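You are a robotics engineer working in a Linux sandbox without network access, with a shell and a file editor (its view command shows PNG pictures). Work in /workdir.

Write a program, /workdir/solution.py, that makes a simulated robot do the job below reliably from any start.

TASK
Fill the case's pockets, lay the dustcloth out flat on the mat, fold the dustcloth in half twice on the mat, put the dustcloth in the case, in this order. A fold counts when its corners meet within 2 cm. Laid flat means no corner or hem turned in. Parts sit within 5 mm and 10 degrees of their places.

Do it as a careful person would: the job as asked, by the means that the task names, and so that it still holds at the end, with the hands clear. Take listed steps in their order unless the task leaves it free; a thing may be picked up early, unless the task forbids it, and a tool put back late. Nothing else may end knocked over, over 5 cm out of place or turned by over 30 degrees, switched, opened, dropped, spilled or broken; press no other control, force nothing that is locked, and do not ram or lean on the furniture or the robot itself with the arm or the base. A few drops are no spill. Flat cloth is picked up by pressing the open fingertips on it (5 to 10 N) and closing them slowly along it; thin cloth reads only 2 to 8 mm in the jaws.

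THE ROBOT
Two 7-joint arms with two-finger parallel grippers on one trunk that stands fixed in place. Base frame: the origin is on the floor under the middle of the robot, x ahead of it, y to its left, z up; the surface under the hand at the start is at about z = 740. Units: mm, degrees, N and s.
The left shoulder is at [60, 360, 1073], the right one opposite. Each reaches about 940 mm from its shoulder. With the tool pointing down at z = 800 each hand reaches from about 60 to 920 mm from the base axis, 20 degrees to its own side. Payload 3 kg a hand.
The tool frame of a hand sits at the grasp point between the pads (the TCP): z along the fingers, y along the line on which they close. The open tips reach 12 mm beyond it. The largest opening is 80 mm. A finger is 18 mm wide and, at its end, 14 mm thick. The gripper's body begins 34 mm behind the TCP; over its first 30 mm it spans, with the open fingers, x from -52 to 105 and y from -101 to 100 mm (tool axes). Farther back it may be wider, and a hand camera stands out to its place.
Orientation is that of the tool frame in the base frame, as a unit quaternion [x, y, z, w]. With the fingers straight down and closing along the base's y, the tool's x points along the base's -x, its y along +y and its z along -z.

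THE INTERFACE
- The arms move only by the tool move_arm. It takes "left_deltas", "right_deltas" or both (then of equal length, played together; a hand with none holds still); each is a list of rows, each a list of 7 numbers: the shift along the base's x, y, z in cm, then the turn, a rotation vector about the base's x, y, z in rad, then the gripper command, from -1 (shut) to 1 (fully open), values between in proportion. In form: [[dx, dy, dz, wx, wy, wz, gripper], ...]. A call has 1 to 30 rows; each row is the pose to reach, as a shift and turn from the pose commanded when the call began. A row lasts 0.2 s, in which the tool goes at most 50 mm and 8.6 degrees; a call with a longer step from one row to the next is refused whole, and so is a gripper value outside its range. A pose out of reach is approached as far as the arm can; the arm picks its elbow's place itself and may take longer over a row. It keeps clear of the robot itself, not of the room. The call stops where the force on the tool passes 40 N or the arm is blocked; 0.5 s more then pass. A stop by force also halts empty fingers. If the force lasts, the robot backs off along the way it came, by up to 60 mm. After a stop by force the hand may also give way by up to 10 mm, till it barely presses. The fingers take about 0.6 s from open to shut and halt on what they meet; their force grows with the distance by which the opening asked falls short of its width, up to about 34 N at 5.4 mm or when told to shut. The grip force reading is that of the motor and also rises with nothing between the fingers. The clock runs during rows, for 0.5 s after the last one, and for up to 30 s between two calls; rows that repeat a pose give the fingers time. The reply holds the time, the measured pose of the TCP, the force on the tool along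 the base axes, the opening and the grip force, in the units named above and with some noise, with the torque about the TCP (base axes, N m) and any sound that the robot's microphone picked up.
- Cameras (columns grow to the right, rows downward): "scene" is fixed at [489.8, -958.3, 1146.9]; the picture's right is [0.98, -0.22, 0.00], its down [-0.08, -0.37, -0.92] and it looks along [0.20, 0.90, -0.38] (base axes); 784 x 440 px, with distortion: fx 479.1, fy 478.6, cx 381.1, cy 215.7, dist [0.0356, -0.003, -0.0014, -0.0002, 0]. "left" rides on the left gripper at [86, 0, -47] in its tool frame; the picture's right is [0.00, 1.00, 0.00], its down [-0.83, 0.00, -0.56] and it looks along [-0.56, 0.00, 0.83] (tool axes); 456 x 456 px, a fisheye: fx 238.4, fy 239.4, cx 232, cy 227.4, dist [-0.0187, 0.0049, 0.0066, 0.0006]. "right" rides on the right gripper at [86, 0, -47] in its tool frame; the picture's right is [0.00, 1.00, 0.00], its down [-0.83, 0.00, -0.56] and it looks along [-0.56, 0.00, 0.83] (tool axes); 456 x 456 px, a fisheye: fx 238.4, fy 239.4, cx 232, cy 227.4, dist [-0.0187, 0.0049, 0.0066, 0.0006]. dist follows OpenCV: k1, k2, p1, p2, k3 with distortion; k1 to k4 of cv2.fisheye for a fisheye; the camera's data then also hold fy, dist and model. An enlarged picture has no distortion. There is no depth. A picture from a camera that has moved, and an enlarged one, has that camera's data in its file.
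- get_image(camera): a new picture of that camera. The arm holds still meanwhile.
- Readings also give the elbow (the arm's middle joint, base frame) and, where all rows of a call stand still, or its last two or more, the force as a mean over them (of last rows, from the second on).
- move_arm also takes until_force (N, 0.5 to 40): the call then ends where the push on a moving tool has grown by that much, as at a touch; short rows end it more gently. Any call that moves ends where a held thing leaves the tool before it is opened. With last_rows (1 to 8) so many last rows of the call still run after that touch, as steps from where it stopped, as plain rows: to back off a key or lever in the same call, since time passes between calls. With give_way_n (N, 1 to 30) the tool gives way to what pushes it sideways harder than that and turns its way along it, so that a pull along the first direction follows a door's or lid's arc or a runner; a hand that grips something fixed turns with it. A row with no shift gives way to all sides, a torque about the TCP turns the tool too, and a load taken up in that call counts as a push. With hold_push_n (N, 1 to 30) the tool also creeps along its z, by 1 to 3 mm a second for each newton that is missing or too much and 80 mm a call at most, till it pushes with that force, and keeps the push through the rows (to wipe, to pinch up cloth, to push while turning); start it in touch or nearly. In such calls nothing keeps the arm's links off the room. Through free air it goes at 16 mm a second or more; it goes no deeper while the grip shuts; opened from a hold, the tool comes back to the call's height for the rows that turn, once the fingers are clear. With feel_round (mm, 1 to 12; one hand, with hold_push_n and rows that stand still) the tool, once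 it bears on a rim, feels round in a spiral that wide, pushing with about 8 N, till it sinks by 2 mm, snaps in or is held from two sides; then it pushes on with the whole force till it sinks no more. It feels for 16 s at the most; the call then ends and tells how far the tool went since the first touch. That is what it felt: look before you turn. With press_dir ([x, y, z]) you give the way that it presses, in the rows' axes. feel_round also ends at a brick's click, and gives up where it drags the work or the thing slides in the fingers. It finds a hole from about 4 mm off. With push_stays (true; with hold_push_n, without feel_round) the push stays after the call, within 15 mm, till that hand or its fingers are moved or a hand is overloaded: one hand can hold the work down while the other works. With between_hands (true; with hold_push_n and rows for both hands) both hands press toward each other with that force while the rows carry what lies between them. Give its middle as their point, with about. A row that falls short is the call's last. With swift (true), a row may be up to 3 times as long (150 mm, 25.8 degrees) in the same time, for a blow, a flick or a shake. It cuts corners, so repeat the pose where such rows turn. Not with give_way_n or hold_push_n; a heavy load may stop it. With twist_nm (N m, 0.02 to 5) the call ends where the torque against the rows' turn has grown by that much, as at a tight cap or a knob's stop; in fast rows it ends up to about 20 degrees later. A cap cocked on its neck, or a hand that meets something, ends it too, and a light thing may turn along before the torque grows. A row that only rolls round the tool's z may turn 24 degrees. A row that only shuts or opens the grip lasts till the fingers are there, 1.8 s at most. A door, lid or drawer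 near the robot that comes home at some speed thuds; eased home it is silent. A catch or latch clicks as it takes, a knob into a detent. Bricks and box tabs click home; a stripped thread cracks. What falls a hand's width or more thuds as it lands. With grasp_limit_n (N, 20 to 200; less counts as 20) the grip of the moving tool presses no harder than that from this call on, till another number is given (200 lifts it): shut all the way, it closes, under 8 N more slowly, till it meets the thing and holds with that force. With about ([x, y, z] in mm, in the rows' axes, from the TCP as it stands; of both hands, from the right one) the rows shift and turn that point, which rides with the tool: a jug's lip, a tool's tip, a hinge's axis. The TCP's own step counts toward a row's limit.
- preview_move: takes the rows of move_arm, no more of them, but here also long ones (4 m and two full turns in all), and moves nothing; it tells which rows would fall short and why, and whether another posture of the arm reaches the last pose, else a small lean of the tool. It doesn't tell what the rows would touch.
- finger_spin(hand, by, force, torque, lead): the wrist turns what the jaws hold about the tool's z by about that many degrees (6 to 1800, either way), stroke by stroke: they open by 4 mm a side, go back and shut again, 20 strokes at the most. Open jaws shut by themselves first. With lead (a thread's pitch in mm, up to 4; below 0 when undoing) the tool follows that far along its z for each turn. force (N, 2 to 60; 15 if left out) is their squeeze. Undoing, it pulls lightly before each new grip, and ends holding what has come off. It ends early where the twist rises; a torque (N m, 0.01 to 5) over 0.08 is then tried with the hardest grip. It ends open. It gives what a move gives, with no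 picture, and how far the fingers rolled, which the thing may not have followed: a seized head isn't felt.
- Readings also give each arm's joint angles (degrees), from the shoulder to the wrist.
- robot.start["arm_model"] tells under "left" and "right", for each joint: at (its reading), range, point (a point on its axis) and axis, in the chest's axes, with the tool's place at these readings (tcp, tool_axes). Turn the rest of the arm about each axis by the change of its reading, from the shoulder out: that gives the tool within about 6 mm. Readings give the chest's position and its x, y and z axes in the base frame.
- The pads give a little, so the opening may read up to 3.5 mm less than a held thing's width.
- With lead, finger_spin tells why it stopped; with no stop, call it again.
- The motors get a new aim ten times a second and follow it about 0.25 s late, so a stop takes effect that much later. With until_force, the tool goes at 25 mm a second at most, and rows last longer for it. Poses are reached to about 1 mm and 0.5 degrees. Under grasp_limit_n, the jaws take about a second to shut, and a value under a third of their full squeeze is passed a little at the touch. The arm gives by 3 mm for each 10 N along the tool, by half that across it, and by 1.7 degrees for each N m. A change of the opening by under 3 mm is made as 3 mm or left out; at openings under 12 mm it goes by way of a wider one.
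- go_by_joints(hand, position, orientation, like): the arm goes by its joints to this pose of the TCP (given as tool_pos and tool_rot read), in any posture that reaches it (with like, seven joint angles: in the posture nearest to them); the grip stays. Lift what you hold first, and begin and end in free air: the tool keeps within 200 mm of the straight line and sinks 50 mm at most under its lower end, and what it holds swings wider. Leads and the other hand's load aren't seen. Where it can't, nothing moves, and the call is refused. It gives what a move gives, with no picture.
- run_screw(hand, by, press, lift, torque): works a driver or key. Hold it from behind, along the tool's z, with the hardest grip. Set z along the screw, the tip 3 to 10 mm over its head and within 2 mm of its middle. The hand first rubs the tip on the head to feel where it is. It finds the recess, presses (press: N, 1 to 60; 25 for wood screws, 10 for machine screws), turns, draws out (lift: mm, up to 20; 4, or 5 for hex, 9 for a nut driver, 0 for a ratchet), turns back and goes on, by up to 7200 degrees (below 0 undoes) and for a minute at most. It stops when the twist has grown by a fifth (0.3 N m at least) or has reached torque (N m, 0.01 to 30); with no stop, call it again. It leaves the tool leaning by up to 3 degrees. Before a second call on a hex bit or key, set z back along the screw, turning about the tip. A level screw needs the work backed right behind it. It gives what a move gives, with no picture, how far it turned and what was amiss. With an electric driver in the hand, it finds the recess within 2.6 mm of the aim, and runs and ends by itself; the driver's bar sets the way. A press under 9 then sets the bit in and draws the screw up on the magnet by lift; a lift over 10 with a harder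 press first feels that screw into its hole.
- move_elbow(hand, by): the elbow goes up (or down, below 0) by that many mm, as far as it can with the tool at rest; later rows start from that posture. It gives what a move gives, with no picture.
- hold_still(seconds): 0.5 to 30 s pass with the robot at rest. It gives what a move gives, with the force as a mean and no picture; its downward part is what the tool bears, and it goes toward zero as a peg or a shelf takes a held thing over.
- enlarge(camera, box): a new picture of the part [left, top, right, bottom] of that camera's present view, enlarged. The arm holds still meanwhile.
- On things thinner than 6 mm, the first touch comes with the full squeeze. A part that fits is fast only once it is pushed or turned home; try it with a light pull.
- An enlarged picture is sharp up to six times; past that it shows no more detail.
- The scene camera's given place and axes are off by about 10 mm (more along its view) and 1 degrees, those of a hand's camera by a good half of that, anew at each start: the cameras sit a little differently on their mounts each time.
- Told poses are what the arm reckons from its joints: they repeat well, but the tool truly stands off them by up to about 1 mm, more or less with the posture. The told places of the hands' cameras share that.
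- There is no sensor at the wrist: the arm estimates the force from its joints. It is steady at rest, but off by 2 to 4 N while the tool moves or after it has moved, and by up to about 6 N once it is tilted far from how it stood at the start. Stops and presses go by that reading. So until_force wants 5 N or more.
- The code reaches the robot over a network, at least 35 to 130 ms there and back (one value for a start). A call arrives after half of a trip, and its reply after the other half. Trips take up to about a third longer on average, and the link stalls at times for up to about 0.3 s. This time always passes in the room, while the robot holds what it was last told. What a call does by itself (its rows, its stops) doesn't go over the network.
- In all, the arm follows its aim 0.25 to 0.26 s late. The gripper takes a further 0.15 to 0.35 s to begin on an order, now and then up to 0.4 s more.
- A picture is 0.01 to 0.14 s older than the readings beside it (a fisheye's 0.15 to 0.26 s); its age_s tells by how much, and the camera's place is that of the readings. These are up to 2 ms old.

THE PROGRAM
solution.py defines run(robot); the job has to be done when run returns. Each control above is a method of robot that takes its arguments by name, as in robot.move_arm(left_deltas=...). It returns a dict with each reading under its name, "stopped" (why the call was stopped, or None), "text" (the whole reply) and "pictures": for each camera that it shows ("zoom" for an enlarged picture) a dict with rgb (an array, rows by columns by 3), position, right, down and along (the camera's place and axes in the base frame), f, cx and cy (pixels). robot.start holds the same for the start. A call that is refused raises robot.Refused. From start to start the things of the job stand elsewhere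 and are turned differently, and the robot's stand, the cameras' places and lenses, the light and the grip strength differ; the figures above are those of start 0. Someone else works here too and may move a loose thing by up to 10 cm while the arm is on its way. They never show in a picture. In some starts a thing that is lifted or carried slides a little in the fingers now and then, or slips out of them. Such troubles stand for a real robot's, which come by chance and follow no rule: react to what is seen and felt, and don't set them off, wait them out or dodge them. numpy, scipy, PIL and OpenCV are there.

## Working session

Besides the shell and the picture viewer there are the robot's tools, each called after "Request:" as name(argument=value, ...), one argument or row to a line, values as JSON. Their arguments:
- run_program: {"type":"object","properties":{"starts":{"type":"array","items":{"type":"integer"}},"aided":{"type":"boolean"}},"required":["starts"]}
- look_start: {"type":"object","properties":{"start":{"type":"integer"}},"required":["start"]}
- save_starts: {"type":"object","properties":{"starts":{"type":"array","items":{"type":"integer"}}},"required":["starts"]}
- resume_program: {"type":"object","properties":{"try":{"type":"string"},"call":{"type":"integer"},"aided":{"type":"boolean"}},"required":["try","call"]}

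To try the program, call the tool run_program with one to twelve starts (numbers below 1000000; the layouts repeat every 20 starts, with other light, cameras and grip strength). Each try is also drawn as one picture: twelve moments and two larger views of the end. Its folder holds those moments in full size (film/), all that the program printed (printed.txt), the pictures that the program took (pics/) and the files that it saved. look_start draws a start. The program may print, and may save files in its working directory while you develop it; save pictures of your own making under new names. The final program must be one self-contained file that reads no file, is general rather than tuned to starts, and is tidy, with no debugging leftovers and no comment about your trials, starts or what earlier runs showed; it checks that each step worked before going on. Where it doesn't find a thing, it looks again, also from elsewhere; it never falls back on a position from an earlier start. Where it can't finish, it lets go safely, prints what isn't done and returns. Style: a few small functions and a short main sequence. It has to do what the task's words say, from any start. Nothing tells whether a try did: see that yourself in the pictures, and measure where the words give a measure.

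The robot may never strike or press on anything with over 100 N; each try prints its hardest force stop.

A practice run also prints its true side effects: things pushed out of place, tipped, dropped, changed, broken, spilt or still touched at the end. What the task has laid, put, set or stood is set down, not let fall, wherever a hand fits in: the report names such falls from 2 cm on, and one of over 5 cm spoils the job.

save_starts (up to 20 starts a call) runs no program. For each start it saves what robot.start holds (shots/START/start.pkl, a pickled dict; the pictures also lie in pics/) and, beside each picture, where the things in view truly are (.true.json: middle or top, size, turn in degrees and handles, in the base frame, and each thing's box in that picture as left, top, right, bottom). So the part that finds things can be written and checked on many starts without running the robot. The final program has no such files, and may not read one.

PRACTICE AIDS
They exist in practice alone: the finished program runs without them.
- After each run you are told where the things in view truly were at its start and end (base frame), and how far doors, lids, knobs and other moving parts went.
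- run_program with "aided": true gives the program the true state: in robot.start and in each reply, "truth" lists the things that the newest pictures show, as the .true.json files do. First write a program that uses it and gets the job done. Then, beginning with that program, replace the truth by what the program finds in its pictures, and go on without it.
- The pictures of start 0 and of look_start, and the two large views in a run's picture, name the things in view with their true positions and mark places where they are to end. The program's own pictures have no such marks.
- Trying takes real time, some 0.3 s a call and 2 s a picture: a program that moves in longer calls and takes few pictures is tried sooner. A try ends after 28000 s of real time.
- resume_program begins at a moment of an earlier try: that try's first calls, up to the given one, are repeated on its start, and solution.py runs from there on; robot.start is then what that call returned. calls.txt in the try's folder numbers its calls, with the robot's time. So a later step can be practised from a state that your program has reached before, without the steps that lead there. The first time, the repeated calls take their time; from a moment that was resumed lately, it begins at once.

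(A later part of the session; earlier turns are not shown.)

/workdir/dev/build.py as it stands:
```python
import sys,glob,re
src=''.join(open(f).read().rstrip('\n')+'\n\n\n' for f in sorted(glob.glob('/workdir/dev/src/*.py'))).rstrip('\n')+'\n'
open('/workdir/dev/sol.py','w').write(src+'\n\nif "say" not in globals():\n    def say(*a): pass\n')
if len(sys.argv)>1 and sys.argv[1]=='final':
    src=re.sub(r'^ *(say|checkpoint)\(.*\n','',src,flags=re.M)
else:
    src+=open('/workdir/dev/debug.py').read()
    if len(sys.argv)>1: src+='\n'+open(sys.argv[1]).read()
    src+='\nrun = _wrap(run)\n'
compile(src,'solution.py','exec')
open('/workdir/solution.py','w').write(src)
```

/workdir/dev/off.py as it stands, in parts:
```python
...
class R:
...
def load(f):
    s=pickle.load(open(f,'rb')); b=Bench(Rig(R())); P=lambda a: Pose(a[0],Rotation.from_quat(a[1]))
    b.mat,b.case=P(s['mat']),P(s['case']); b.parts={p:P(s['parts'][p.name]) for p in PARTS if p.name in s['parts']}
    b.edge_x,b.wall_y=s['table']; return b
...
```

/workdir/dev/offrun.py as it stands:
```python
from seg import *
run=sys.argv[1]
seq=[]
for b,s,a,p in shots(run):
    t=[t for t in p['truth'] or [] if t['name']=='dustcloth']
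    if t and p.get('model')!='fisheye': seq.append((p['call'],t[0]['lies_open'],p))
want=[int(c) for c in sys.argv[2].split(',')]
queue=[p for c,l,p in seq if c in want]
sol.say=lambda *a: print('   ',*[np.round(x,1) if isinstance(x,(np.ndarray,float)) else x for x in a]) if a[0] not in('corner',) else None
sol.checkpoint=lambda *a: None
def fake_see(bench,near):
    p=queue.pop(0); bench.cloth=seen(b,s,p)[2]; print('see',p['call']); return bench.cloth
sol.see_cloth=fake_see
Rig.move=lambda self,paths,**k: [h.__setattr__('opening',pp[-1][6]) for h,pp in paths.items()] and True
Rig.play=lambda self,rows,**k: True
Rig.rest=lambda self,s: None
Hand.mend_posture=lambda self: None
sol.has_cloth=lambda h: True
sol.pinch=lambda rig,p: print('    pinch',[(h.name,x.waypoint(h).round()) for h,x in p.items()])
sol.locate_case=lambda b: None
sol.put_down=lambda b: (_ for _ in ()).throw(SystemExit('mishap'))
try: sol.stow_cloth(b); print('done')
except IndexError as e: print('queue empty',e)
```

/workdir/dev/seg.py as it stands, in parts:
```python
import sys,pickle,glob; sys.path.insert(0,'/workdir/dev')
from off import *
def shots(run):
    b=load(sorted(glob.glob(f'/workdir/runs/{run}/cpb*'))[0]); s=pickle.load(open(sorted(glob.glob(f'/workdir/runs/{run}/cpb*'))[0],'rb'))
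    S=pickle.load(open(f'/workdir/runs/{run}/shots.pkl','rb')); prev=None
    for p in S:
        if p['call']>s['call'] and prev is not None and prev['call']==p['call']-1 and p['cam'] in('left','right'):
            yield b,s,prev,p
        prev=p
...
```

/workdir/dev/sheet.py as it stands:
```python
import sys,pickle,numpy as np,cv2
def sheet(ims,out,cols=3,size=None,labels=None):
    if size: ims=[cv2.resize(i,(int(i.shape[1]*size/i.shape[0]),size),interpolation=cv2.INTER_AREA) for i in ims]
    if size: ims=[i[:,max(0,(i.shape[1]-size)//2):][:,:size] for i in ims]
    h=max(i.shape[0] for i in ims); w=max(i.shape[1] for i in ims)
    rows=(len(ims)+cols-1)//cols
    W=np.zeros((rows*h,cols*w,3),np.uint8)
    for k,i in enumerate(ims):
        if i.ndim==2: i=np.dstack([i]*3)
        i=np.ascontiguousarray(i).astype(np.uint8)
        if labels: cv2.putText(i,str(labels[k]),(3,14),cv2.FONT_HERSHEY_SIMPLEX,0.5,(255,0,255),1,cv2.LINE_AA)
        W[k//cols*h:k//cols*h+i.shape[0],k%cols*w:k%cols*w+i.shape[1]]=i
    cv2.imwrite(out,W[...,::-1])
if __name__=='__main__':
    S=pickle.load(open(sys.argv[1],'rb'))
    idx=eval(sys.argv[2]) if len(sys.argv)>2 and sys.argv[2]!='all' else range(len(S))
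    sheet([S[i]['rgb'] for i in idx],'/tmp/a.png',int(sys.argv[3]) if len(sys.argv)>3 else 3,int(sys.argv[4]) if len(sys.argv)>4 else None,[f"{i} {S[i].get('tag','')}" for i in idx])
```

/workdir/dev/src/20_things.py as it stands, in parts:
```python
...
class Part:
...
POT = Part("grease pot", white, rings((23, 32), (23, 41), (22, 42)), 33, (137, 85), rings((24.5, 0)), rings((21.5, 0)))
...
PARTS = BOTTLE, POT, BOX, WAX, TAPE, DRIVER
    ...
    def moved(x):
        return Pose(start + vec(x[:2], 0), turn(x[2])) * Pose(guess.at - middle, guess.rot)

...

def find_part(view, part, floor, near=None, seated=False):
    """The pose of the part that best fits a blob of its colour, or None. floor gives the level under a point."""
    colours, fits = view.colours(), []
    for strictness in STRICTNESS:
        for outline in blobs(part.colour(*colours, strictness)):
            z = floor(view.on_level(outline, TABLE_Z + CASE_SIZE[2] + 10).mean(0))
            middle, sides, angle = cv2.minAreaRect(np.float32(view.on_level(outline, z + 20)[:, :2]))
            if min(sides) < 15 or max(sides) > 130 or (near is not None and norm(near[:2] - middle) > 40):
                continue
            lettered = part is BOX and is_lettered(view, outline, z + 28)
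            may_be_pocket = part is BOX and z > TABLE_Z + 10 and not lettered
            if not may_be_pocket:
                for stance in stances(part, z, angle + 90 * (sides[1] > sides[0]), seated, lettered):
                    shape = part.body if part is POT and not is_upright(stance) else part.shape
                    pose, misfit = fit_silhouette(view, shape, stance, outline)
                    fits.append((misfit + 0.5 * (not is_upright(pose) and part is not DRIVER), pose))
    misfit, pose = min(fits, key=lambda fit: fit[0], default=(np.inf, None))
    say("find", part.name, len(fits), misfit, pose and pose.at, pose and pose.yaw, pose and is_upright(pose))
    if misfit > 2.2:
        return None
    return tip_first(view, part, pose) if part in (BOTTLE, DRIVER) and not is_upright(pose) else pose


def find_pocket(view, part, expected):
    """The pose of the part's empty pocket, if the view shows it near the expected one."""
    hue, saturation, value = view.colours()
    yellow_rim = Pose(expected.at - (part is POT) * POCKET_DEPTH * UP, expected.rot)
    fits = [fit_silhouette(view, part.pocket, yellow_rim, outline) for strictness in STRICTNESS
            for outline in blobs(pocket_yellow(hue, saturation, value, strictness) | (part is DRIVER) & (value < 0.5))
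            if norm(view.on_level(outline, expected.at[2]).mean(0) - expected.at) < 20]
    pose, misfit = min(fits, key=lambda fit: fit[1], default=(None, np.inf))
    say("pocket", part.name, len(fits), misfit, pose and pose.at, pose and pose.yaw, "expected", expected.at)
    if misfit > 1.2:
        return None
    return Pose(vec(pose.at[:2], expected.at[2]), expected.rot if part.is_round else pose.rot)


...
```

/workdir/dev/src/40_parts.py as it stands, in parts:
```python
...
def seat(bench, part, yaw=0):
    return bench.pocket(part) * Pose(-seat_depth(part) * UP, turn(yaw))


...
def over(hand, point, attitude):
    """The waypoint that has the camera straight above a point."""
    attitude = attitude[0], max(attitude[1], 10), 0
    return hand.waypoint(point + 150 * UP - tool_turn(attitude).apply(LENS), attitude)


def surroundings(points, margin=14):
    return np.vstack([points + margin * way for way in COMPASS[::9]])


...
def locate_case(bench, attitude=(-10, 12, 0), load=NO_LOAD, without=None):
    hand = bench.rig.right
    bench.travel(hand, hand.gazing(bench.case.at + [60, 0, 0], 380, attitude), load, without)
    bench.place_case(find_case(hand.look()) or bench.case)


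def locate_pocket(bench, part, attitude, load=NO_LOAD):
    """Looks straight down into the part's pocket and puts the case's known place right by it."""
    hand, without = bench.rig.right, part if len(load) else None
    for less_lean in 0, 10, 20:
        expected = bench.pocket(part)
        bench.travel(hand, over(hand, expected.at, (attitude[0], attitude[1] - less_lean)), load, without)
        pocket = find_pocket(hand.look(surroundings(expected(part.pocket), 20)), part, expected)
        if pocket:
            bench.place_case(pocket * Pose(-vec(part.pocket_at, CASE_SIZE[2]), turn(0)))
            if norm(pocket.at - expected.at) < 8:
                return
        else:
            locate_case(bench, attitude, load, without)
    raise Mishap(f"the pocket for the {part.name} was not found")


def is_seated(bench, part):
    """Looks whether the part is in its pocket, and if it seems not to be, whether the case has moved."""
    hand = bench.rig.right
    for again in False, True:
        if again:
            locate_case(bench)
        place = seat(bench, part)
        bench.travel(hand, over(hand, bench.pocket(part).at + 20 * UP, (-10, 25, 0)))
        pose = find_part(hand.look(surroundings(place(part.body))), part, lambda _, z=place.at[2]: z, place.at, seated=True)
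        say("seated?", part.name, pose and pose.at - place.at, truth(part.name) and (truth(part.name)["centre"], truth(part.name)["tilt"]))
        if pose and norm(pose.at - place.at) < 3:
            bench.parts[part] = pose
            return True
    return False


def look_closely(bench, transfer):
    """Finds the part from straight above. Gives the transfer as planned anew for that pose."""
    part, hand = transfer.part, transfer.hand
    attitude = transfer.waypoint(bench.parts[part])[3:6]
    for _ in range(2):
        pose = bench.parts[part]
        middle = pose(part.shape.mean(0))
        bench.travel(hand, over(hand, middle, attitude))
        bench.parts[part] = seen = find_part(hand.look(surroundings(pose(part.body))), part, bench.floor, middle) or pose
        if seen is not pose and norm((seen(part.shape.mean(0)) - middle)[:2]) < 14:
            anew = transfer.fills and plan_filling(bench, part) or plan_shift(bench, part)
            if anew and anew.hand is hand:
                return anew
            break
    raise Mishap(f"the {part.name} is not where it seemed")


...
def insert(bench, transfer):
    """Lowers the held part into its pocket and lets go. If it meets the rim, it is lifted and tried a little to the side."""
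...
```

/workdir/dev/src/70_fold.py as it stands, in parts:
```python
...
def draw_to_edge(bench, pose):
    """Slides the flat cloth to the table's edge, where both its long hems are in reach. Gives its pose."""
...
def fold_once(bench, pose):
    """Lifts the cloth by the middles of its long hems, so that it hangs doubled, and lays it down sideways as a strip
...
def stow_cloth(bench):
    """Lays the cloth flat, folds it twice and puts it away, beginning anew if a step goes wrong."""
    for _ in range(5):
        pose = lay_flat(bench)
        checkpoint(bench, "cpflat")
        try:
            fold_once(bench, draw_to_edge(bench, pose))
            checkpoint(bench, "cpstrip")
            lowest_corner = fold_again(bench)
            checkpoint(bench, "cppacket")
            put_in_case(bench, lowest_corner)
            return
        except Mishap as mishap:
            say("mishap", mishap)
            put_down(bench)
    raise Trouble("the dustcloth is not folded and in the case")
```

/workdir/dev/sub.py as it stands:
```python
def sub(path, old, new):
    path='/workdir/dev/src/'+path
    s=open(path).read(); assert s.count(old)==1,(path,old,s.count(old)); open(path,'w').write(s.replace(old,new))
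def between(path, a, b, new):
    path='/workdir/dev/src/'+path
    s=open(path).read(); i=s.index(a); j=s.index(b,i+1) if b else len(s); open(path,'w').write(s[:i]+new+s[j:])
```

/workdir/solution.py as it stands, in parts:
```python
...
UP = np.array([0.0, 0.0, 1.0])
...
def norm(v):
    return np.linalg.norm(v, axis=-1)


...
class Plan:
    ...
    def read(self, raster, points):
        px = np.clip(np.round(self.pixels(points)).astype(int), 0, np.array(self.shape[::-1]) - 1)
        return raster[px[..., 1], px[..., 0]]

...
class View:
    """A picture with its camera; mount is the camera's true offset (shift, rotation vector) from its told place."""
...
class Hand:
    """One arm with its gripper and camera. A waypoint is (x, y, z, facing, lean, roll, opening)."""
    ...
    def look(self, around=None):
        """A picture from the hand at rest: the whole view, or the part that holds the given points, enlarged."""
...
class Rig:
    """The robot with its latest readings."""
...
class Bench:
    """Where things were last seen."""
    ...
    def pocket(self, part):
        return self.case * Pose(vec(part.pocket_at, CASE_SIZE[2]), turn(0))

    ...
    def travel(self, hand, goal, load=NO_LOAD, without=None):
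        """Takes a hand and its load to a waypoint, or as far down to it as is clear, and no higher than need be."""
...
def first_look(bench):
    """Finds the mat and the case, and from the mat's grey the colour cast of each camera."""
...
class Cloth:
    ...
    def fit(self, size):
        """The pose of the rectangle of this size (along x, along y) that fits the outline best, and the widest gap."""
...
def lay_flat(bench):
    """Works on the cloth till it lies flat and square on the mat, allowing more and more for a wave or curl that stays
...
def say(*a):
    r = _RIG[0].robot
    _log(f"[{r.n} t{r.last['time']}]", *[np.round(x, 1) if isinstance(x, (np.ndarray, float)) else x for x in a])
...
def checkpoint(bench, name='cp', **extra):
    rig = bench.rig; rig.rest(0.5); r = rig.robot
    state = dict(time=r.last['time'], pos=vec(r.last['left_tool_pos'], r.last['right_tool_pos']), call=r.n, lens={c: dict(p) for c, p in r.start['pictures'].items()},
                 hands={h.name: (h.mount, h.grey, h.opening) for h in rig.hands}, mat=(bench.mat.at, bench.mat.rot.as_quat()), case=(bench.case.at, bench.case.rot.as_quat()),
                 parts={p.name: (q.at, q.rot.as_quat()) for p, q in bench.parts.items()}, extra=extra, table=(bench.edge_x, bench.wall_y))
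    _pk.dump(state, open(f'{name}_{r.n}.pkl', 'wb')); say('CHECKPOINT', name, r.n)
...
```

```bash
cd /workdir; cat > /tmp/e.py <<'E'
import sys; sys.path.insert(0,'/workdir/dev')
from sub import *
sub('20_things.py','''def find_part(view, part, floor, near=None, seated=False):
    """The pose of the part that best fits a blob of its colour, or None. floor gives the level under a point."""
''','''def fit_part(view, part, floor, near=None, seated=False):
    """The misfit and the pose of the part that best fits a blob of its colour. floor gives the level under a point."""
''')
sub('20_things.py','''    misfit, pose = min(fits, key=lambda fit: fit[0], default=(np.inf, None))
    say("find",''','''    return min(fits, key=lambda fit: fit[0], default=(np.inf, None))


def find_part(view, part, floor, near=None):
    """The part's pose, or None."""
    misfit, pose = fit_part(view, part, floor, near)
    say("find",''')
sub('20_things.py','say("find", part.name, len(fits), misfit','say("find", part.name, misfit')
sub('20_things.py','def find_pocket(view, part, expected):','def find_pocket(view, part, expected, tolerance):')
sub('20_things.py','    if misfit > 1.2:\n','    if misfit > tolerance:\n')
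sub('40_parts.py','for less_lean in 0, 10, 20:','for less_lean, tolerance in (0, 1.2), (10, 1.2), (20, 1.7):')
sub('40_parts.py',', 20)), part, expected)',', 20)), part, expected, tolerance)')
between('40_parts.py','def is_seated','def look_closely','''def is_seated(bench, part):
    """Looks whether the part is in its pocket, and if it seems not to be, whether the case has moved. The case's place
    is then known less well, so the part may also prove by its size in the picture that it has sunk in."""
    hand = bench.rig.right
    for again in False, True:
        if again:
            locate_case(bench)
        place = seat(bench, part)
        bench.travel(hand, over(hand, bench.pocket(part).at + 20 * UP, (-10, 25, 0)))
        view = hand.look(surroundings(place(part.body)))
        (misfit, pose), (misfit_on_top, _) = (fit_part(view, part, lambda _, z=level: z, place.at, seated=True)
                                              for level in (place.at[2], bench.foam_z))
        say("seated?", part.name, misfit, misfit_on_top, pose and pose.at - place.at)
        if misfit < 2.2 and norm(pose.at - place.at) < (6.5 if again and misfit < 0.6 * misfit_on_top else 3):
            bench.parts[part] = pose
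            return True
    return False


''')
sub('70_fold.py','''        pose = lay_flat(bench)
        checkpoint(bench, "cpflat")
        try:
            fold_once(bench, draw_to_edge(bench, pose))
''','''        try:
            fold_once(bench, draw_to_edge(bench, lay_flat(bench)))
''')
E
python3 /tmp/e.py && python3 dev/build.py final; grep -n "seated" dev/src/*.py | cut -c1-160; cd dev; cat > seatchk.py <<'E'
from seg import *
sol.say=lambda *a: print('   ',*[np.round(x,2) if isinstance(x,(np.ndarray,float)) else x for x in a])
import re
Bench.travel=lambda *a,**k: None
sol.locate_case=lambda b: None
for run in ('149_start133','149_start104'):
    f=sorted(glob.glob(f'/workdir/runs/{run}/cpb*'))[0]; b=load(f); s=pickle.load(open(f,'rb'))
    S=pickle.load(open(f'/workdir/runs/{run}/shots.pkl','rb'))
    for l in [l for l in open(f'/workdir/runs/{run}/log.txt',errors='ignore') if 'seated?' in l][:9]:
        call=int(l[1:].split()[0]); part=[p for p in PARTS if p.name in l][0]
        p=[p for p in S if p['call']<=call][-1]; b.rig.readings=p['read']
        v=View(p,p['mount'],s['hands']['right'][1]); Hand.look=lambda self,a=None: v
        print(l.strip()[:70]); print('   ->',is_seated(b,part))
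# first look and pocket
S=pickle.load(open('/workdir/runs/149_start122/shots.pkl','rb'))
b=Bench(Rig(R())); b.rig.readings=S[0]['read']; Rig.move=lambda *a,**k: True
Hand.look=lambda self,a=None: View(S[self.side<0],np.zeros(6))
first_look(b); print(b.mat.at,b.case.at,b.rig.right.grey)
f=sorted(glob.glob('/workdir/runs/149_start128/cpb*'))[0]; b=load(f); s=pickle.load(open(f,'rb'))
p=[p for p in pickle.load(open('/workdir/runs/149_start128/shots.pkl','rb')) if p['call']<=121][-1]; b.rig.readings=p['read']
Hand.look=lambda self,a=None: View(p,p['mount'],s['hands']['right'][1])
locate_pocket(b,POT,(-240,-55,0)); print(b.case.at, find_part(Hand.look(None),POT,b.floor))
E
python3 seatchk.py 2>&1 | tail -70; python3 offrun.py 147_start40 296,303,325,343,349,362 2>&1 | tail -12; cd ..; python3 -m pyflakes solution.py 2>&1 | head; grep -n "say\|checkpoint\|truth\|tcloth" solution.py; awk 'length>140' solution.py | wc -l; wc -l solution.py
```

```text
dev/src/20_things.py:89:def stances(part, z, long_way, seated, lettered):
dev/src/20_things.py:92:    rots = [turn(long_way + 90)] if seated or part is not DRIVER else []
dev/src/20_things.py:95:    elif not seated:
dev/src/20_things.py:123:def fit_part(view, part, floor, near=None, seated=False):
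dev/src/20_things.py:135:                for stance in stances(part, z, angle + 90 * (sides[1] > sides[0]), seated, lettered):
dev/src/40_parts.py:178:def is_seated(bench, part):
dev/src/40_parts.py:188:        (misfit, pose), (misfit_on_top, _) = (fit_part(view, part, lambda _, z=level: z, place.at, seated=True)
dev/src/40_parts.py:190:        say("seated?", part.name, misfit, misfit_on_top, pose and pose.at - place.at)
dev/src/40_parts.py:326:            loose = [part for part in loose if not (by_pocket(part) and is_seated(bench, part))]
dev/src/40_parts.py:330:            loose = [part for part in loose if not (by_pocket(part) and is_seated(bench, part))]
[65 t85.7] seated? thread lock bottle [0.8 0.4 0. ] None
    seated? thread lock bottle 0.03 0.5 [ -1.7 -25.1   0. ]
    seated? thread lock bottle 0.03 0.5 [ -1.7 -25.1   0. ]
   -> False
[86 t117.2] seated? grease pot [ 0.6 -0.   0. ] None
    seated? grease pot 0.02 0.76 [ -2.3 -25.5   0. ]
    seated? grease pot 0.02 0.76 [ -2.3 -25.5   0. ]
   -> False
[145 t191.5] seated? tape roll [ 2.3 -4.1  0. ] None
    seated? tape roll 0.26 0.73 [ -0.  -29.9   0. ]
    seated? tape roll 0.26 0.73 [ -0.  -29.9   0. ]
   -> False
[151 t199.1] seated? tape roll [ 4.5 -0.3  0. ] None
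    seated? tape roll 0.28 0.75 [ -0.2 -29.5   0. ]
    seated? tape roll 0.28 0.75 [ -0.2 -29.5   0. ]
   -> False
[163 t215.8] seated? tape roll [ 4.6 -0.5  0. ] None
    seated? tape roll 0.29 0.74 [ -0.1 -29.6   0. ]
    seated? tape roll 0.29 0.74 [ -0.1 -29.6   0. ]
   -> False
[169 t223.5] seated? tape roll [ 4.6 -0.4  0. ] None
    seated? tape roll 0.27 0.76 [ -0.1 -29.6   0. ]
    seated? tape roll 0.27 0.76 [ -0.1 -29.6   0. ]
   -> False
[188 t260.0] seated? tape roll [4.  0.3 0. ] None
    seated? tape roll 0.28 0.75 [ -0.2 -29.6   0. ]
    seated? tape roll 0.28 0.75 [ -0.2 -29.6   0. ]
   -> False
[194 t267.7] seated? tape roll [ 4.5 -0.3  0. ] None
    seated? tape roll 0.25 0.76 [ -0.3 -29.4   0. ]
    seated? tape roll 0.25 0.76 [ -0.3 -29.4   0. ]
   -> False
[197 t271.2] seated? short screwdriver [ 0.  -0.5  0. ] None
    seated? short screwdriver 0.49 2.52 [ -2.3 -28.3   0. ]
    seated? short screwdriver 0.49 2.52 [ -2.3 -28.3   0. ]
   -> False
[68 t89.3] seated? thread lock bottle [-0.1  0.8  0. ] None
    seated? thread lock bottle 0.03 0.47 [0.5 5.  0. ]
    seated? thread lock bottle 0.03 0.47 [0.5 5.  0. ]
   -> True
[89 t122.6] seated? grease pot [-0.8  0.3  0. ] None
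    seated? grease pot 0.02 0.7 [-0.6  4.6  0. ]
    seated? grease pot 0.02 0.7 [-0.6  4.6  0. ]
   -> True
[111 t156.0] seated? bit box [-0.4 -2.8  0. ] None
    seated? bit box 0.15 1.46 [0.4 0.5 0. ]
   -> True
[132 t185.5] seated? wax stick [-1.6 -1.   0. ] None
    seated? wax stick 0.03 0.46 [-0.8 -0.5  0. ]
   -> True
[153 t217.5] seated? tape roll [0.1 0.  0. ] None
    seated? tape roll 0.16 0.69 [0.9 0.4 0. ]
   -> True
[174 t260.4] seated? short screwdriver [-0.5  0.4  0. ] None
    seated? short screwdriver 0.49 2.26 [-0.5  0.3  0. ]
   -> True
[745. -47. 742.] [ 747.5 -402.5  740. ] [124. 109. 104.]
    pocket grease pot 3 1.31 [ 893.1 -326.3  772. ] 5.0 expected [ 888.  -326.2  786. ]
Traceback (most recent call last):
  File "/workdir/dev/seatchk.py", line 22, in <module>
    locate_pocket(b,POT,(-240,-55,0)); print(b.case.at, find_part(Hand.look(None),POT,b.floor))
    ~~~~~~~~~~~~~^^^^^^^^^^^^^^^^^^^^
  File "/workdir/dev/sol.py", line 960, in locate_pocket
    locate_case(bench, attitude, load, without)
    ~~~~~~~~~~~^^^^^^^^^^^^^^^^^^^^^^^^^^^^^^^^
TypeError: <lambda>() takes 1 positional argument but 4 were given
    stagger [2. 1. 0.]
    lag 2.0 1.8
    stagger [2. 1. 0.]
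    packet 5.2 [734.4 -25.5 743. ] 0.4 [ 6.2 10. ] 2.2
    shut 22 ('right', 80.0)
see 362
    stagger [-1.  3.  0.]
    lag 3.0 0.0
    stagger [-1.  3.  0.]
    packet 3.2 [ 677.  -433.5  743. ] 89.4 [5.7 5.9] 3.2
    in bay [ -4.1 -22.2]
done
python3.13: No module named pyflakes
1:"""Fill the kit case's pockets, spread the dustcloth, fold it twice and stow it in the case.
1397:    raise Trouble("the dustcloth was not found")
1614:    raise Trouble("the dustcloth could not be laid flat")
1811:    raise Trouble("the dustcloth is not folded and in the case")
1827:    undone = "the pockets are not filled and the dustcloth is not stowed"
1833:        undone = "the dustcloth is not folded and in the case"
0
1837 solution.py
```

```bash
cd /workdir/dev; sed -i 's/sol.locate_case=lambda b: None/sol.locate_case=lambda *a: None/' seatchk.py; python3 seatchk.py 2>&1 | tail -6; cd ..; python3 - <<'E'
import ast,builtins,symtable
src=open('solution.py').read(); top=symtable.symtable(src,'s','exec'); g={s.get_name() for s in top.get_symbols() if s.is_assigned() or s.is_imported() or s.is_namespace()}
used=set()
def walk(t):
    for s in t.get_symbols():
        if s.is_referenced() and (s.is_global() or t is top):
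            used.add(s.get_name())
            if s.get_name() not in g and not hasattr(builtins,s.get_name()): print('undefined',t.get_name(),s.get_name())
        if t.get_type()=='function' and s.is_local() and not s.is_referenced() and not s.is_parameter() and s.get_name()!='_' and not any(s.get_name() in [x.get_name() for x in c.get_symbols()] for c in t.get_children()): print('unused local',t.get_name(),s.get_name())
    for c in t.get_children(): walk(c)
walk(top); print('unused',g-used)
E
cp solution.py dev/final_A.py
```

```text
[745. -47. 742.] [ 747.5 -402.5  740. ] [124. 109. 104.]
    pocket grease pot 3 1.31 [ 893.1 -326.3  772. ] 5.0 expected [ 888.  -326.2  786. ]
    pocket grease pot 3 1.31 [ 893.1 -326.3  772. ] 5.0 expected [ 888.  -326.2  786. ]
    pocket grease pot 3 1.31 [ 893.1 -326.3  772. ] 5.0 expected [ 888.  -326.2  786. ]
    find grease pot 5.13 [ 950.1 -332.9  742. ] -135.0 True
[ 756.3 -411.6  740. ] None
unused local fit_mount other_places
unused local play pose
unused local find_pocket hue
unused local find_pocket saturation
unused local find_pocket value
unused local find_pocket yellow_rim
unused local travel heights
unused local travel points
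unused local first_look x
unused local first_look shift
unused local first_look z
unused local calibrate middle
unused local calibrate distance
unused local calibrate x
unused local calibrate y
unused local calibrate facing
unused local calibrate lean
unused local measure_table shift
unused local grips at
unused local plan_shift heights
unused local move_part mishap
unused local nudge lean
unused local nudge facing
unused local nudge way
unused local fill_pockets by_pocket
unused local hover lifted
unused local shut_slowly rows
unused local pinch opening
unused local put_down shift
unused local __init__ run
unused local tips hemmed
unused local tips side
unused local plan_stroke facing
unused local plan_stroke lean
unused local slide track
unused local slide share
unused local lay_flat mishap
unused local fold_again across
unused local stow_cloth mishap
unused {'run'}
```

```bash
cd /workdir; python3 - <<'E'
s=open('dev/build.py').read()
s=s.replace("    src=re.sub(r'^ *(say","    src=re.sub(r'except Mishap as mishap:(\\n *say\\(\"mishap)',r'except Mishap:\\1',src)\n    src=re.sub(r'^ *(say",1)
open('dev/build.py','w').write(s)
E
python3 dev/build.py final; grep -n "mishap" solution.py; cp solution.py dev/final_A.py; python3 -c "import solution; print(solution.run)"; rm -rf __pycache__
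```

```text
1044:    """After a mishap: stands a part that is still held back where it was, and lifts the open hand."""
1180:        except Mishap as mishap:
1181:            push *= isinstance(mishap, Slip)
1232:    """After a mishap: clears the free hands away, and lets what the others still hold down on the mat."""
<function run at 0x7f6553926660>
```

Request:
run_program(
  starts=[200,202,203,207,208,209,211,213,214,216,217,219],
)

```text
start 200: the program ran to its end; ended at 1339 s after 619 calls; force stops 0; side effects: none; picture: runs/150_start200/film.png
truly, at the start (base frame, mm): grease pot middle [825.0, -180.0, 763.0], turned -66.0 degrees; thread lock bottle middle [665.0, -59.0, 782.0], turned 81.0 degrees; tape roll middle [706.0, 16.0, 754.0], turned 122.0 degrees; wax stick middle [729.0, -178.0, 773.0], turned 35.0 degrees; bit box middle [864.0, -99.0, 756.0], turned 4.0 degrees; short screwdriver middle [653.0, -189.0, 756.0], turned -157.0 degrees; dustcloth middle [688.0, 324.0, 758.0], its own corners [[596.0, 329.0, 741.0], [684.0, 242.0, 741.0], [751.0, 237.0, 741.0], [733.0, 454.0, 741.0]], 28% lying open; mat top [745.0, -50.0, 742.0], turned -90.0 degrees; case top [676.0, -410.0, 744.0], turned -90.0 degrees
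truly, at the end (base frame, mm): grease pot middle [887.0, -326.0, 793.0], turned -116.0 degrees; thread lock bottle middle [895.0, -398.0, 812.0], turned 62.0 degrees; tape roll middle [814.0, -332.0, 784.0], turned 97.0 degrees; wax stick middle [813.0, -404.0, 803.0], turned 15.0 degrees; bit box middle [814.0, -482.0, 786.0], turned 90.0 degrees; short screwdriver middle [891.0, -480.0, 794.0], turned 140.0 degrees; dustcloth middle [675.0, -430.0, 747.0], its own corners [[587.0, -363.0, 749.0], [589.0, -362.0, 749.0], [588.0, -364.0, 745.0], [589.0, -363.0, 748.0]], 26% lying open; mat top [745.0, -50.0, 742.0], turned -90.0 degrees; case top [676.0, -410.0, 744.0], turned -90.0 degrees; blue kit case middle [750.0, -410.0, 763.0], turned -90.0 degrees

start 202: the program ran to its end; ended at 361 s after 234 calls; force stops 0; side effects: none; picture: runs/150_start202/film.png
truly, at the start (base frame, mm): grease pot middle [569.0, -9.0, 763.0], turned -73.0 degrees; thread lock bottle middle [814.0, -137.0, 782.0], turned 134.0 degrees; tape roll middle [686.0, 84.0, 754.0], turned 114.0 degrees; wax stick middle [644.0, -11.0, 773.0], turned -165.0 degrees; bit box middle [802.0, 19.0, 756.0], turned 44.0 degrees; short screwdriver middle [641.0, -147.0, 756.0], turned -140.0 degrees; dustcloth middle [740.0, 331.0, 760.0], its own corners [[664.0, 385.0, 742.0], [701.0, 263.0, 742.0], [727.0, 242.0, 749.0], [851.0, 407.0, 741.0]], 25% lying open; mat top [745.0, -50.0, 742.0], turned -90.0 degrees; case top [676.0, -410.0, 744.0], turned -90.0 degrees; blue kit case middle [750.0, -410.0, 763.0], turned -90.0 degrees
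truly, at the end (base frame, mm): grease pot middle [888.0, -327.0, 793.0], turned -129.0 degrees; thread lock bottle middle [894.0, -399.0, 812.0], turned 111.0 degrees; tape roll middle [815.0, -332.0, 784.0], turned 62.0 degrees; wax stick middle [746.0, -58.0, 773.0], turned -165.0 degrees; bit box middle [879.0, -26.0, 756.0], turned 52.0 degrees; short screwdriver middle [891.0, -481.0, 794.0], turned 139.0 degrees; dustcloth middle [740.0, 331.0, 760.0], its own corners [[664.0, 385.0, 742.0], [701.0, 263.0, 742.0], [727.0, 242.0, 749.0], [851.0, 407.0, 741.0]], 25% lying open; mat top [745.0, -50.0, 742.0], turned -90.0 degrees; case top [676.0, -410.0, 744.0], turned -90.0 degrees; blue kit case middle [750.0, -410.0, 763.0], turned -90.0 degrees
Not done: the pockets are not filled and the dustcloth is not stowed (not in its pocket: bit box, wax stick).

start 203: the program ran to its end; ended at 2207 s after 1203 calls; force stops 0; side effects: none; picture: runs/150_start203/film.png
truly, at the start (base frame, mm): grease pot middle [860.0, -195.0, 763.0], turned -108.0 degrees; thread lock bottle middle [654.0, 113.0, 782.0], turned -171.0 degrees; tape roll middle [772.0, -125.0, 754.0], turned -140.0 degrees; wax stick middle [701.0, -183.0, 773.0], turned -90.0 degrees; bit box middle [622.0, 34.0, 756.0], turned 163.0 degrees; short screwdriver middle [733.0, 13.0, 756.0], turned 178.0 degrees; dustcloth middle [698.0, 353.0, 761.0], its own corners [[608.0, 357.0, 741.0], [687.0, 277.0, 742.0], [727.0, 260.0, 741.0], [761.0, 471.0, 742.0]], 24% lying open; mat top [745.0, -50.0, 742.0], turned -90.0 degrees; case top [676.0, -410.0, 744.0], turned -90.0 degrees; blue kit case middle [750.0, -410.0, 763.0], turned -90.0 degrees
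truly, at the end (base frame, mm): grease pot middle [884.0, -383.0, 793.0], turned -128.0 degrees; thread lock bottle middle [895.0, -456.0, 812.0], turned 161.0 degrees; tape roll middle [780.0, -277.0, 754.0], turned 88.0 degrees; wax stick middle [825.0, -419.0, 795.0], turned 158.0 degrees; bit box middle [821.0, -544.0, 786.0], turned 94.0 degrees; short screwdriver middle [733.0, 13.0, 756.0], turned 178.0 degrees; dustcloth middle [698.0, 353.0, 761.0], its own corners [[608.0, 357.0, 741.0], [687.0, 277.0, 742.0], [727.0, 260.0, 741.0], [761.0, 471.0, 742.0]], 24% lying open; mat top [745.0, -50.0, 742.0], turned -90.0 degrees; case top [678.0, -482.0, 744.0], turned -86.0 degrees; blue kit case middle [752.0, -477.0, 763.0], turned -86.0 degrees
Not done: the pockets are not filled and the dustcloth is not stowed (not in its pocket: wax stick, tape roll, short screwdriver).

start 207: the program ran to its end; ended at 1100 s after 486 calls; force stops 0; side effects: none; picture: runs/150_start207/film.png
truly, at the start (base frame, mm): grease pot middle [605.0, 85.0, 763.0], turned -134.0 degrees; thread lock bottle middle [841.0, -214.0, 782.0], turned 127.0 degrees; tape roll middle [810.0, 33.0, 754.0], turned 55.0 degrees; wax stick middle [738.0, -208.0, 773.0], turned 163.0 degrees; bit box middle [692.0, 34.0, 756.0], turned 103.0 degrees; short screwdriver middle [667.0, -113.0, 756.0], turned -175.0 degrees; dustcloth middle [719.0, 287.0, 761.0], its own corners [[634.0, 301.0, 741.0], [721.0, 218.0, 742.0], [778.0, 198.0, 741.0], [763.0, 420.0, 742.0]], 25% lying open; mat top [745.0, -50.0, 742.0], turned -90.0 degrees; case top [676.0, -410.0, 744.0], turned -90.0 degrees
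truly, at the end (base frame, mm): grease pot middle [889.0, -327.0, 793.0], turned 177.0 degrees; thread lock bottle middle [895.0, -400.0, 812.0], turned 108.0 degrees; tape roll middle [814.0, -334.0, 784.0], turned 10.0 degrees; wax stick middle [814.0, -405.0, 803.0], turned 138.0 degrees; bit box middle [815.0, -484.0, 786.0], turned 90.0 degrees; short screwdriver middle [892.0, -481.0, 794.0], turned 141.0 degrees; dustcloth middle [677.0, -430.0, 747.0], its own corners [[597.0, -360.0, 750.0], [589.0, -359.0, 749.0], [593.0, -358.0, 745.0], [592.0, -362.0, 745.0]], 25% lying open; mat top [745.0, -50.0, 742.0], turned -90.0 degrees; case top [676.0, -410.0, 744.0], turned -90.0 degrees; blue kit case middle [750.0, -410.0, 763.0], turned -90.0 degrees

start 208: the program ran to its end; ended at 732 s after 351 calls; force stops 0; side effects: none; picture: runs/150_start208/film.png
truly, at the start (base frame, mm): grease pot middle [755.0, -19.0, 763.0], turned 164.0 degrees; thread lock bottle middle [830.0, -31.0, 782.0], turned 99.0 degrees; tape roll middle [712.0, -195.0, 754.0], turned 88.0 degrees; wax stick middle [779.0, -114.0, 773.0], turned 21.0 degrees; bit box middle [622.0, 22.0, 756.0], turned -13.0 degrees; short screwdriver middle [652.0, -73.0, 756.0], turned -172.0 degrees; dustcloth middle [673.0, 304.0, 761.0], its own corners [[578.0, 304.0, 741.0], [647.0, 222.0, 741.0], [697.0, 208.0, 741.0], [759.0, 404.0, 741.0]], 24% lying open; mat top [745.0, -50.0, 742.0], turned -90.0 degrees; case top [676.0, -410.0, 744.0], turned -90.0 degrees; blue kit case middle [750.0, -410.0, 763.0], turned -90.0 degrees
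truly, at the end (base frame, mm): grease pot middle [888.0, -326.0, 793.0], turned 154.0 degrees; thread lock bottle middle [894.0, -398.0, 812.0], turned 68.0 degrees; tape roll middle [814.0, -333.0, 784.0], turned 53.0 degrees; wax stick middle [813.0, -406.0, 803.0], turned -15.0 degrees; bit box middle [812.0, -483.0, 786.0], turned 90.0 degrees; short screwdriver middle [893.0, -481.0, 794.0], turned 134.0 degrees; dustcloth middle [666.0, -430.0, 747.0], its own corners [[581.0, -362.0, 745.0], [581.0, -362.0, 745.0], [581.0, -356.0, 747.0], [579.0, -371.0, 749.0]], 26% lying open; mat top [745.0, -50.0, 742.0], turned -90.0 degrees; case top [676.0, -410.0, 744.0], turned -90.0 degrees; blue kit case middle [750.0, -410.0, 763.0], turned -90.0 degrees

start 209: the program ran to its end; ended at 1273 s after 546 calls; force stops 0; side effects: none; picture: runs/150_start209/film.png
truly, at the start (base frame, mm): grease pot middle [786.0, 94.0, 763.0], turned 130.0 degrees; thread lock bottle middle [836.0, -185.0, 782.0], turned 131.0 degrees; tape roll middle [642.0, -82.0, 754.0], turned -50.0 degrees; wax stick middle [786.0, -198.0, 773.0], turned 131.0 degrees; bit box middle [800.0, -112.0, 756.0], turned 164.0 degrees; short screwdriver middle [732.0, -17.0, 756.0], turned -175.0 degrees; dustcloth middle [735.0, 329.0, 763.0], its own corners [[655.0, 368.0, 741.0], [694.0, 259.0, 741.0], [723.0, 238.0, 741.0], [792.0, 415.0, 750.0]], 21% lying open; mat top [745.0, -50.0, 742.0], turned -90.0 degrees; case top [676.0, -410.0, 744.0], turned -90.0 degrees; blue kit case middle [750.0, -410.0, 763.0], turned -90.0 degrees
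truly, at the end (base frame, mm): grease pot middle [888.0, -326.0, 793.0], turned 75.0 degrees; thread lock bottle middle [896.0, -399.0, 812.0], turned 122.0 degrees; tape roll middle [814.0, -332.0, 784.0], turned -85.0 degrees; wax stick middle [814.0, -404.0, 803.0], turned 106.0 degrees; bit box middle [813.0, -481.0, 786.0], turned 90.0 degrees; short screwdriver middle [891.0, -480.0, 794.0], turned 140.0 degrees; dustcloth middle [678.0, -429.0, 747.0], its own corners [[592.0, -360.0, 751.0], [593.0, -359.0, 746.0], [593.0, -360.0, 745.0], [608.0, -375.0, 746.0]], 25% lying open; mat top [745.0, -50.0, 742.0], turned -90.0 degrees; case top [676.0, -410.0, 744.0], turned -90.0 degrees; blue kit case middle [750.0, -410.0, 763.0], turned -90.0 degrees

start 211: the program ran to its end; ended at 704 s after 353 calls; force stops 0; side effects: none; picture: runs/150_start211/film.png
truly, at the start (base frame, mm): grease pot middle [776.0, 33.0, 763.0], turned 27.0 degrees; thread lock bottle middle [861.0, 14.0, 782.0], turned -142.0 degrees; tape roll middle [741.0, 109.0, 754.0], turned -172.0 degrees; wax stick middle [812.0, 191.0, 773.0], turned 12.0 degrees; bit box middle [784.0, -101.0, 756.0], turned 19.0 degrees; short screwdriver middle [687.0, 9.0, 756.0], turned -172.0 degrees; dustcloth middle [796.0, 403.0, 764.0], its own corners [[728.0, 447.0, 741.0], [775.0, 338.0, 742.0], [814.0, 303.0, 741.0], [883.0, 503.0, 743.0]], 24% lying open; mat top [745.0, 50.0, 742.0], turned -90.0 degrees; case top [676.0, -310.0, 744.0], turned -90.0 degrees; blue kit case middle [750.0, -310.0, 763.0], turned -90.0 degrees
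truly, at the end (base frame, mm): grease pot middle [889.0, -227.0, 793.0], turned -17.0 degrees; thread lock bottle middle [896.0, -298.0, 812.0], turned -173.0 degrees; tape roll middle [814.0, -232.0, 784.0], turned 178.0 degrees; wax stick middle [814.0, -303.0, 803.0], turned -83.0 degrees; bit box middle [814.0, -381.0, 786.0], turned -90.0 degrees; short screwdriver middle [892.0, -381.0, 794.0], turned 150.0 degrees; dustcloth middle [676.0, -338.0, 747.0], its own corners [[761.0, -267.0, 749.0], [758.0, -271.0, 747.0], [759.0, -268.0, 752.0], [760.0, -265.0, 750.0]], 25% lying open; mat top [745.0, 50.0, 742.0], turned -90.0 degrees; case top [676.0, -310.0, 744.0], turned -90.0 degrees; blue kit case middle [750.0, -310.0, 763.0], turned -90.0 degrees

start 213: the program ran to its end; ended at 2384 s after 1044 calls; force stops 1, the hardest at 40 N; side effects: none; picture: runs/150_start213/film.png
truly, at the start (base frame, mm): grease pot middle [825.0, -168.0, 763.0], turned 49.0 degrees; thread lock bottle middle [839.0, -82.0, 782.0], turned 87.0 degrees; tape roll middle [693.0, 4.0, 754.0], turned -10.0 degrees; wax stick middle [766.0, 7.0, 773.0], turned -156.0 degrees; bit box middle [781.0, 79.0, 756.0], turned -27.0 degrees; short screwdriver middle [731.0, -144.0, 756.0], turned -144.0 degrees; dustcloth middle [715.0, 290.0, 762.0], its own corners [[643.0, 332.0, 741.0], [690.0, 220.0, 742.0], [734.0, 194.0, 741.0], [816.0, 373.0, 742.0]], 23% lying open; mat top [745.0, -50.0, 742.0], turned -90.0 degrees; case top [676.0, -410.0, 744.0], turned -90.0 degrees
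truly, at the end (base frame, mm): grease pot middle [888.0, -325.0, 793.0], turned 24.0 degrees; thread lock bottle middle [895.0, -398.0, 812.0], turned 67.0 degrees; tape roll middle [813.0, -333.0, 784.0], turned -45.0 degrees; wax stick middle [813.0, -405.0, 803.0], turned -176.0 degrees; bit box middle [812.0, -482.0, 786.0], turned 90.0 degrees; short screwdriver middle [892.0, -480.0, 794.0], turned 144.0 degrees; dustcloth middle [679.0, -432.0, 747.0], its own corners [[593.0, -366.0, 749.0], [596.0, -365.0, 749.0], [591.0, -365.0, 754.0], [595.0, -369.0, 761.0]], 26% lying open; mat top [745.0, -50.0, 742.0], turned -90.0 degrees; case top [676.0, -410.0, 744.0], turned -90.0 degrees; blue kit case middle [750.0, -410.0, 763.0], turned -90.0 degrees

start 214: the program ran to its end; ended at 893 s after 409 calls; force stops 0; side effects: none; picture: runs/150_start214/film.png
truly, at the start (base frame, mm): grease pot middle [832.0, -146.0, 763.0], turned -79.0 degrees; thread lock bottle middle [784.0, -69.0, 782.0], turned -90.0 degrees; tape roll middle [662.0, -171.0, 754.0], turned -167.0 degrees; wax stick middle [758.0, -171.0, 773.0], turned 11.0 degrees; bit box middle [721.0, -24.0, 756.0], turned 109.0 degrees; short screwdriver middle [629.0, -74.0, 756.0], turned -166.0 degrees; dustcloth middle [715.0, 302.0, 762.0], its own corners [[632.0, 352.0, 741.0], [668.0, 225.0, 741.0], [698.0, 205.0, 741.0], [822.0, 391.0, 742.0]], 24% lying open; mat top [745.0, -50.0, 742.0], turned -90.0 degrees; case top [676.0, -410.0, 744.0], turned -90.0 degrees
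truly, at the end (base frame, mm): grease pot middle [888.0, -327.0, 793.0], turned -95.0 degrees; thread lock bottle middle [894.0, -399.0, 812.0], turned -81.0 degrees; tape roll middle [815.0, -333.0, 784.0], turned -51.0 degrees; wax stick middle [814.0, -405.0, 803.0], turned -15.0 degrees; bit box middle [815.0, -483.0, 786.0], turned 90.0 degrees; short screwdriver middle [892.0, -481.0, 794.0], turned 140.0 degrees; dustcloth middle [677.0, -431.0, 747.0], its own corners [[595.0, -360.0, 747.0], [595.0, -362.0, 745.0], [590.0, -362.0, 752.0], [590.0, -360.0, 748.0]], 26% lying open; mat top [745.0, -50.0, 742.0], turned -90.0 degrees; case top [676.0, -410.0, 744.0], turned -90.0 degrees; blue kit case middle [750.0, -410.0, 763.0], turned -90.0 degrees

start 216: the program ran to its end; ended at 756 s after 360 calls; force stops 0; side effects: none; picture: runs/150_start216/film.png
truly, at the start (base frame, mm): grease pot middle [765.0, -193.0, 763.0], turned -176.0 degrees; thread lock bottle middle [660.0, 95.0, 782.0], turned -53.0 degrees; tape roll middle [634.0, -174.0, 754.0], turned -78.0 degrees; wax stick middle [595.0, 92.0, 773.0], turned 14.0 degrees; bit box middle [732.0, -63.0, 756.0], turned -48.0 degrees; short screwdriver middle [627.0, -57.0, 756.0], turned -172.0 degrees; dustcloth middle [814.0, 305.0, 762.0], its own corners [[759.0, 355.0, 741.0], [772.0, 250.0, 742.0], [803.0, 206.0, 741.0], [918.0, 368.0, 743.0]], 23% lying open; mat top [745.0, -50.0, 742.0], turned -90.0 degrees; case top [676.0, -410.0, 744.0], turned -90.0 degrees; blue kit case middle [750.0, -410.0, 763.0], turned -90.0 degrees
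truly, at the end (base frame, mm): grease pot middle [888.0, -327.0, 793.0], turned 158.0 degrees; thread lock bottle middle [894.0, -400.0, 812.0], turned -179.0 degrees; tape roll middle [813.0, -333.0, 784.0], turned -103.0 degrees; wax stick middle [813.0, -405.0, 803.0], turned -36.0 degrees; bit box middle [813.0, -482.0, 786.0], turned -90.0 degrees; short screwdriver middle [891.0, -481.0, 794.0], turned 140.0 degrees; dustcloth middle [667.0, -430.0, 747.0], its own corners [[584.0, -359.0, 745.0], [583.0, -358.0, 746.0], [581.0, -355.0, 748.0], [592.0, -364.0, 749.0]], 26% lying open; mat top [745.0, -50.0, 742.0], turned -90.0 degrees; case top [676.0, -410.0, 744.0], turned -90.0 degrees; blue kit case middle [750.0, -410.0, 763.0], turned -90.0 degrees

start 217: the program ran to its end; ended at 706 s after 335 calls; force stops 0; side effects: none; picture: runs/150_start217/film.png
truly, at the start (base frame, mm): grease pot middle [731.0, -80.0, 763.0], turned 74.0 degrees; thread lock bottle middle [749.0, -146.0, 782.0], turned 42.0 degrees; tape roll middle [823.0, -89.0, 754.0], turned -161.0 degrees; wax stick middle [627.0, -169.0, 773.0], turned -59.0 degrees; bit box middle [693.0, -237.0, 756.0], turned -29.0 degrees; short screwdriver middle [650.0, -53.0, 756.0], turned 179.0 degrees; dustcloth middle [767.0, 323.0, 761.0], its own corners [[681.0, 344.0, 741.0], [768.0, 254.0, 741.0], [814.0, 241.0, 741.0], [815.0, 449.0, 741.0]], 23% lying open; mat top [745.0, -50.0, 742.0], turned -90.0 degrees; case top [676.0, -410.0, 744.0], turned -90.0 degrees
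truly, at the end (base frame, mm): grease pot middle [889.0, -325.0, 793.0], turned 30.0 degrees; thread lock bottle middle [895.0, -398.0, 812.0], turned 61.0 degrees; tape roll middle [813.0, -332.0, 784.0], turned 173.0 degrees; wax stick middle [814.0, -404.0, 803.0], turned -94.0 degrees; bit box middle [813.0, -482.0, 786.0], turned -90.0 degrees; short screwdriver middle [893.0, -481.0, 794.0], turned 136.0 degrees; dustcloth middle [676.0, -429.0, 747.0], its own corners [[589.0, -361.0, 748.0], [591.0, -360.0, 748.0], [592.0, -359.0, 747.0], [595.0, -363.0, 746.0]], 26% lying open; mat top [745.0, -50.0, 742.0], turned -90.0 degrees; case top [676.0, -410.0, 744.0], turned -90.0 degrees; blue kit case middle [750.0, -410.0, 763.0], turned -90.0 degrees

start 219: the program ran to its end; ended at 930 s after 431 calls; force stops 0; side effects: none; picture: runs/150_start219/film.png
truly, at the start (base frame, mm): grease pot middle [697.0, -166.0, 763.0], turned 133.0 degrees; thread lock bottle middle [789.0, -208.0, 782.0], turned -163.0 degrees; tape roll middle [721.0, -29.0, 754.0], turned -164.0 degrees; wax stick middle [872.0, -144.0, 773.0], turned 144.0 degrees; bit box middle [636.0, 165.0, 756.0], turned 24.0 degrees; short screwdriver middle [635.0, -70.0, 756.0], turned -166.0 degrees; dustcloth middle [755.0, 326.0, 760.0], its own corners [[674.0, 355.0, 741.0], [741.0, 252.0, 742.0], [778.0, 234.0, 741.0], [826.0, 441.0, 742.0]], 24% lying open; mat top [745.0, -50.0, 742.0], turned -90.0 degrees; case top [676.0, -410.0, 744.0], turned -90.0 degrees; blue kit case middle [750.0, -410.0, 763.0], turned -90.0 degrees
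truly, at the end (base frame, mm): grease pot middle [888.0, -326.0, 793.0], turned 104.0 degrees; thread lock bottle middle [895.0, -398.0, 812.0], turned -177.0 degrees; tape roll middle [814.0, -332.0, 784.0], turned 156.0 degrees; wax stick middle [813.0, -404.0, 803.0], turned 113.0 degrees; bit box middle [813.0, -481.0, 786.0], turned -90.0 degrees; short screwdriver middle [891.0, -481.0, 794.0], turned 140.0 degrees; dustcloth middle [677.0, -433.0, 747.0], its own corners [[594.0, -365.0, 748.0], [593.0, -363.0, 749.0], [588.0, -364.0, 748.0], [604.0, -381.0, 762.0]], 26% lying open; mat top [745.0, -50.0, 742.0], turned -90.0 degrees; case top [676.0, -410.0, 744.0], turned -90.0 degrees; blue kit case middle [750.0, -410.0, 763.0], turned -90.0 degrees
```

```bash
cd /workdir; for s in 209 219 202; do ls runs/150_start$s/pics | grep zoom.png | tail -8 | tr '\n' ' '; echo; done; python3 - <<'E'
import glob,cv2,numpy as np,sys
sys.path.insert(0,'dev')
from sheet import sheet
ims=[];lab=[]
for s,n in ((209,8),(219,8)):
    F=sorted(glob.glob(f'runs/150_start{s}/pics/*zoom.png'),key=lambda f:int(f.split('/')[-1].split('_')[0]))[-n:]
    for f in F: ims.append(cv2.imread(f)[...,::-1].copy()); lab.append(f"{s} {f.split('/')[-1][:4]}")
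sheet(ims,'/tmp/a.png',4,440,lab)
ims=[];lab=[]
for s,n in ((202,4),):
    F=sorted(glob.glob(f'runs/150_start{s}/pics/*.png'),key=lambda f:int(f.split('/')[-1].split('_')[0]))[-n:]
    for f in F: ims.append(cv2.imread(f)[...,::-1].copy()); lab.append(f"{s} {f.split('/')[-1][:4]}")
F=sorted(glob.glob(f'runs/150_start203/pics/*.png'),key=lambda f:int(f.split('/')[-1].split('_')[0])); print(len(F))
for f in F[30:70:2]+F[-6:]: ims.append(cv2.imread(f)[...,::-1].copy()); lab.append(f"203 {f.split('/')[-1][:4]}")
sheet(ims,'/tmp/b.png',6,300,lab)
E
tail -25 runs/150_start202/calls.txt | tr '\n' ';'; cat runs/150_start202/pics/$(ls runs/150_start202/pics | grep json | tail -1) | head -c 700
```

```text
516_zoom.png 523_zoom.png 538_zoom.png 544_zoom.png 550_zoom.png 570_zoom.png 588_zoom.png 601_zoom.png 
376_zoom.png 395_zoom.png 412_zoom.png 418_zoom.png 424_zoom.png 447_zoom.png 465_zoom.png 479_zoom.png 
116_zoom.png 125_zoom.png 133_zoom.png 145_zoom.png 152_zoom.png 167_zoom.png 170_zoom.png 185_zoom.png 
302
210 321.4 s hold_still;211 321.5 s get_image;212 324.9 s move_arm;213 325.9 s hold_still;214 326.0 s get_image;215 329.5 s move_arm;216 330.6 s hold_still;217 330.6 s get_image;218 334.0 s move_arm;219 335.1 s hold_still;220 335.2 s get_image;221 338.6 s move_arm;222 339.7 s hold_still;223 339.8 s get_image;224 343.2 s move_arm;225 344.3 s hold_still;226 344.3 s get_image;227 347.8 s move_arm;228 348.9 s hold_still;229 348.9 s get_image;230 352.6 s move_arm;231 353.6 s hold_still;232 353.7 s get_image;233 356.2 s move_elbow;234 361.0 s move_arm;{"position": [761.9, -61.1, 1089.2], "right": [-0.1738, -0.9848, -0.0033], "down": [-0.9124, 0.1598, 0.3767], "along": [-0.3705, 0.0685, -0.9264], "f": 238.4, "cx": 232.0, "cy": 227.4, "fy": 239.4, "dist": [-0.0187, 0.0049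, 0.0066, 0.0006], "model": "fisheye", "age_s": 0.209}
```

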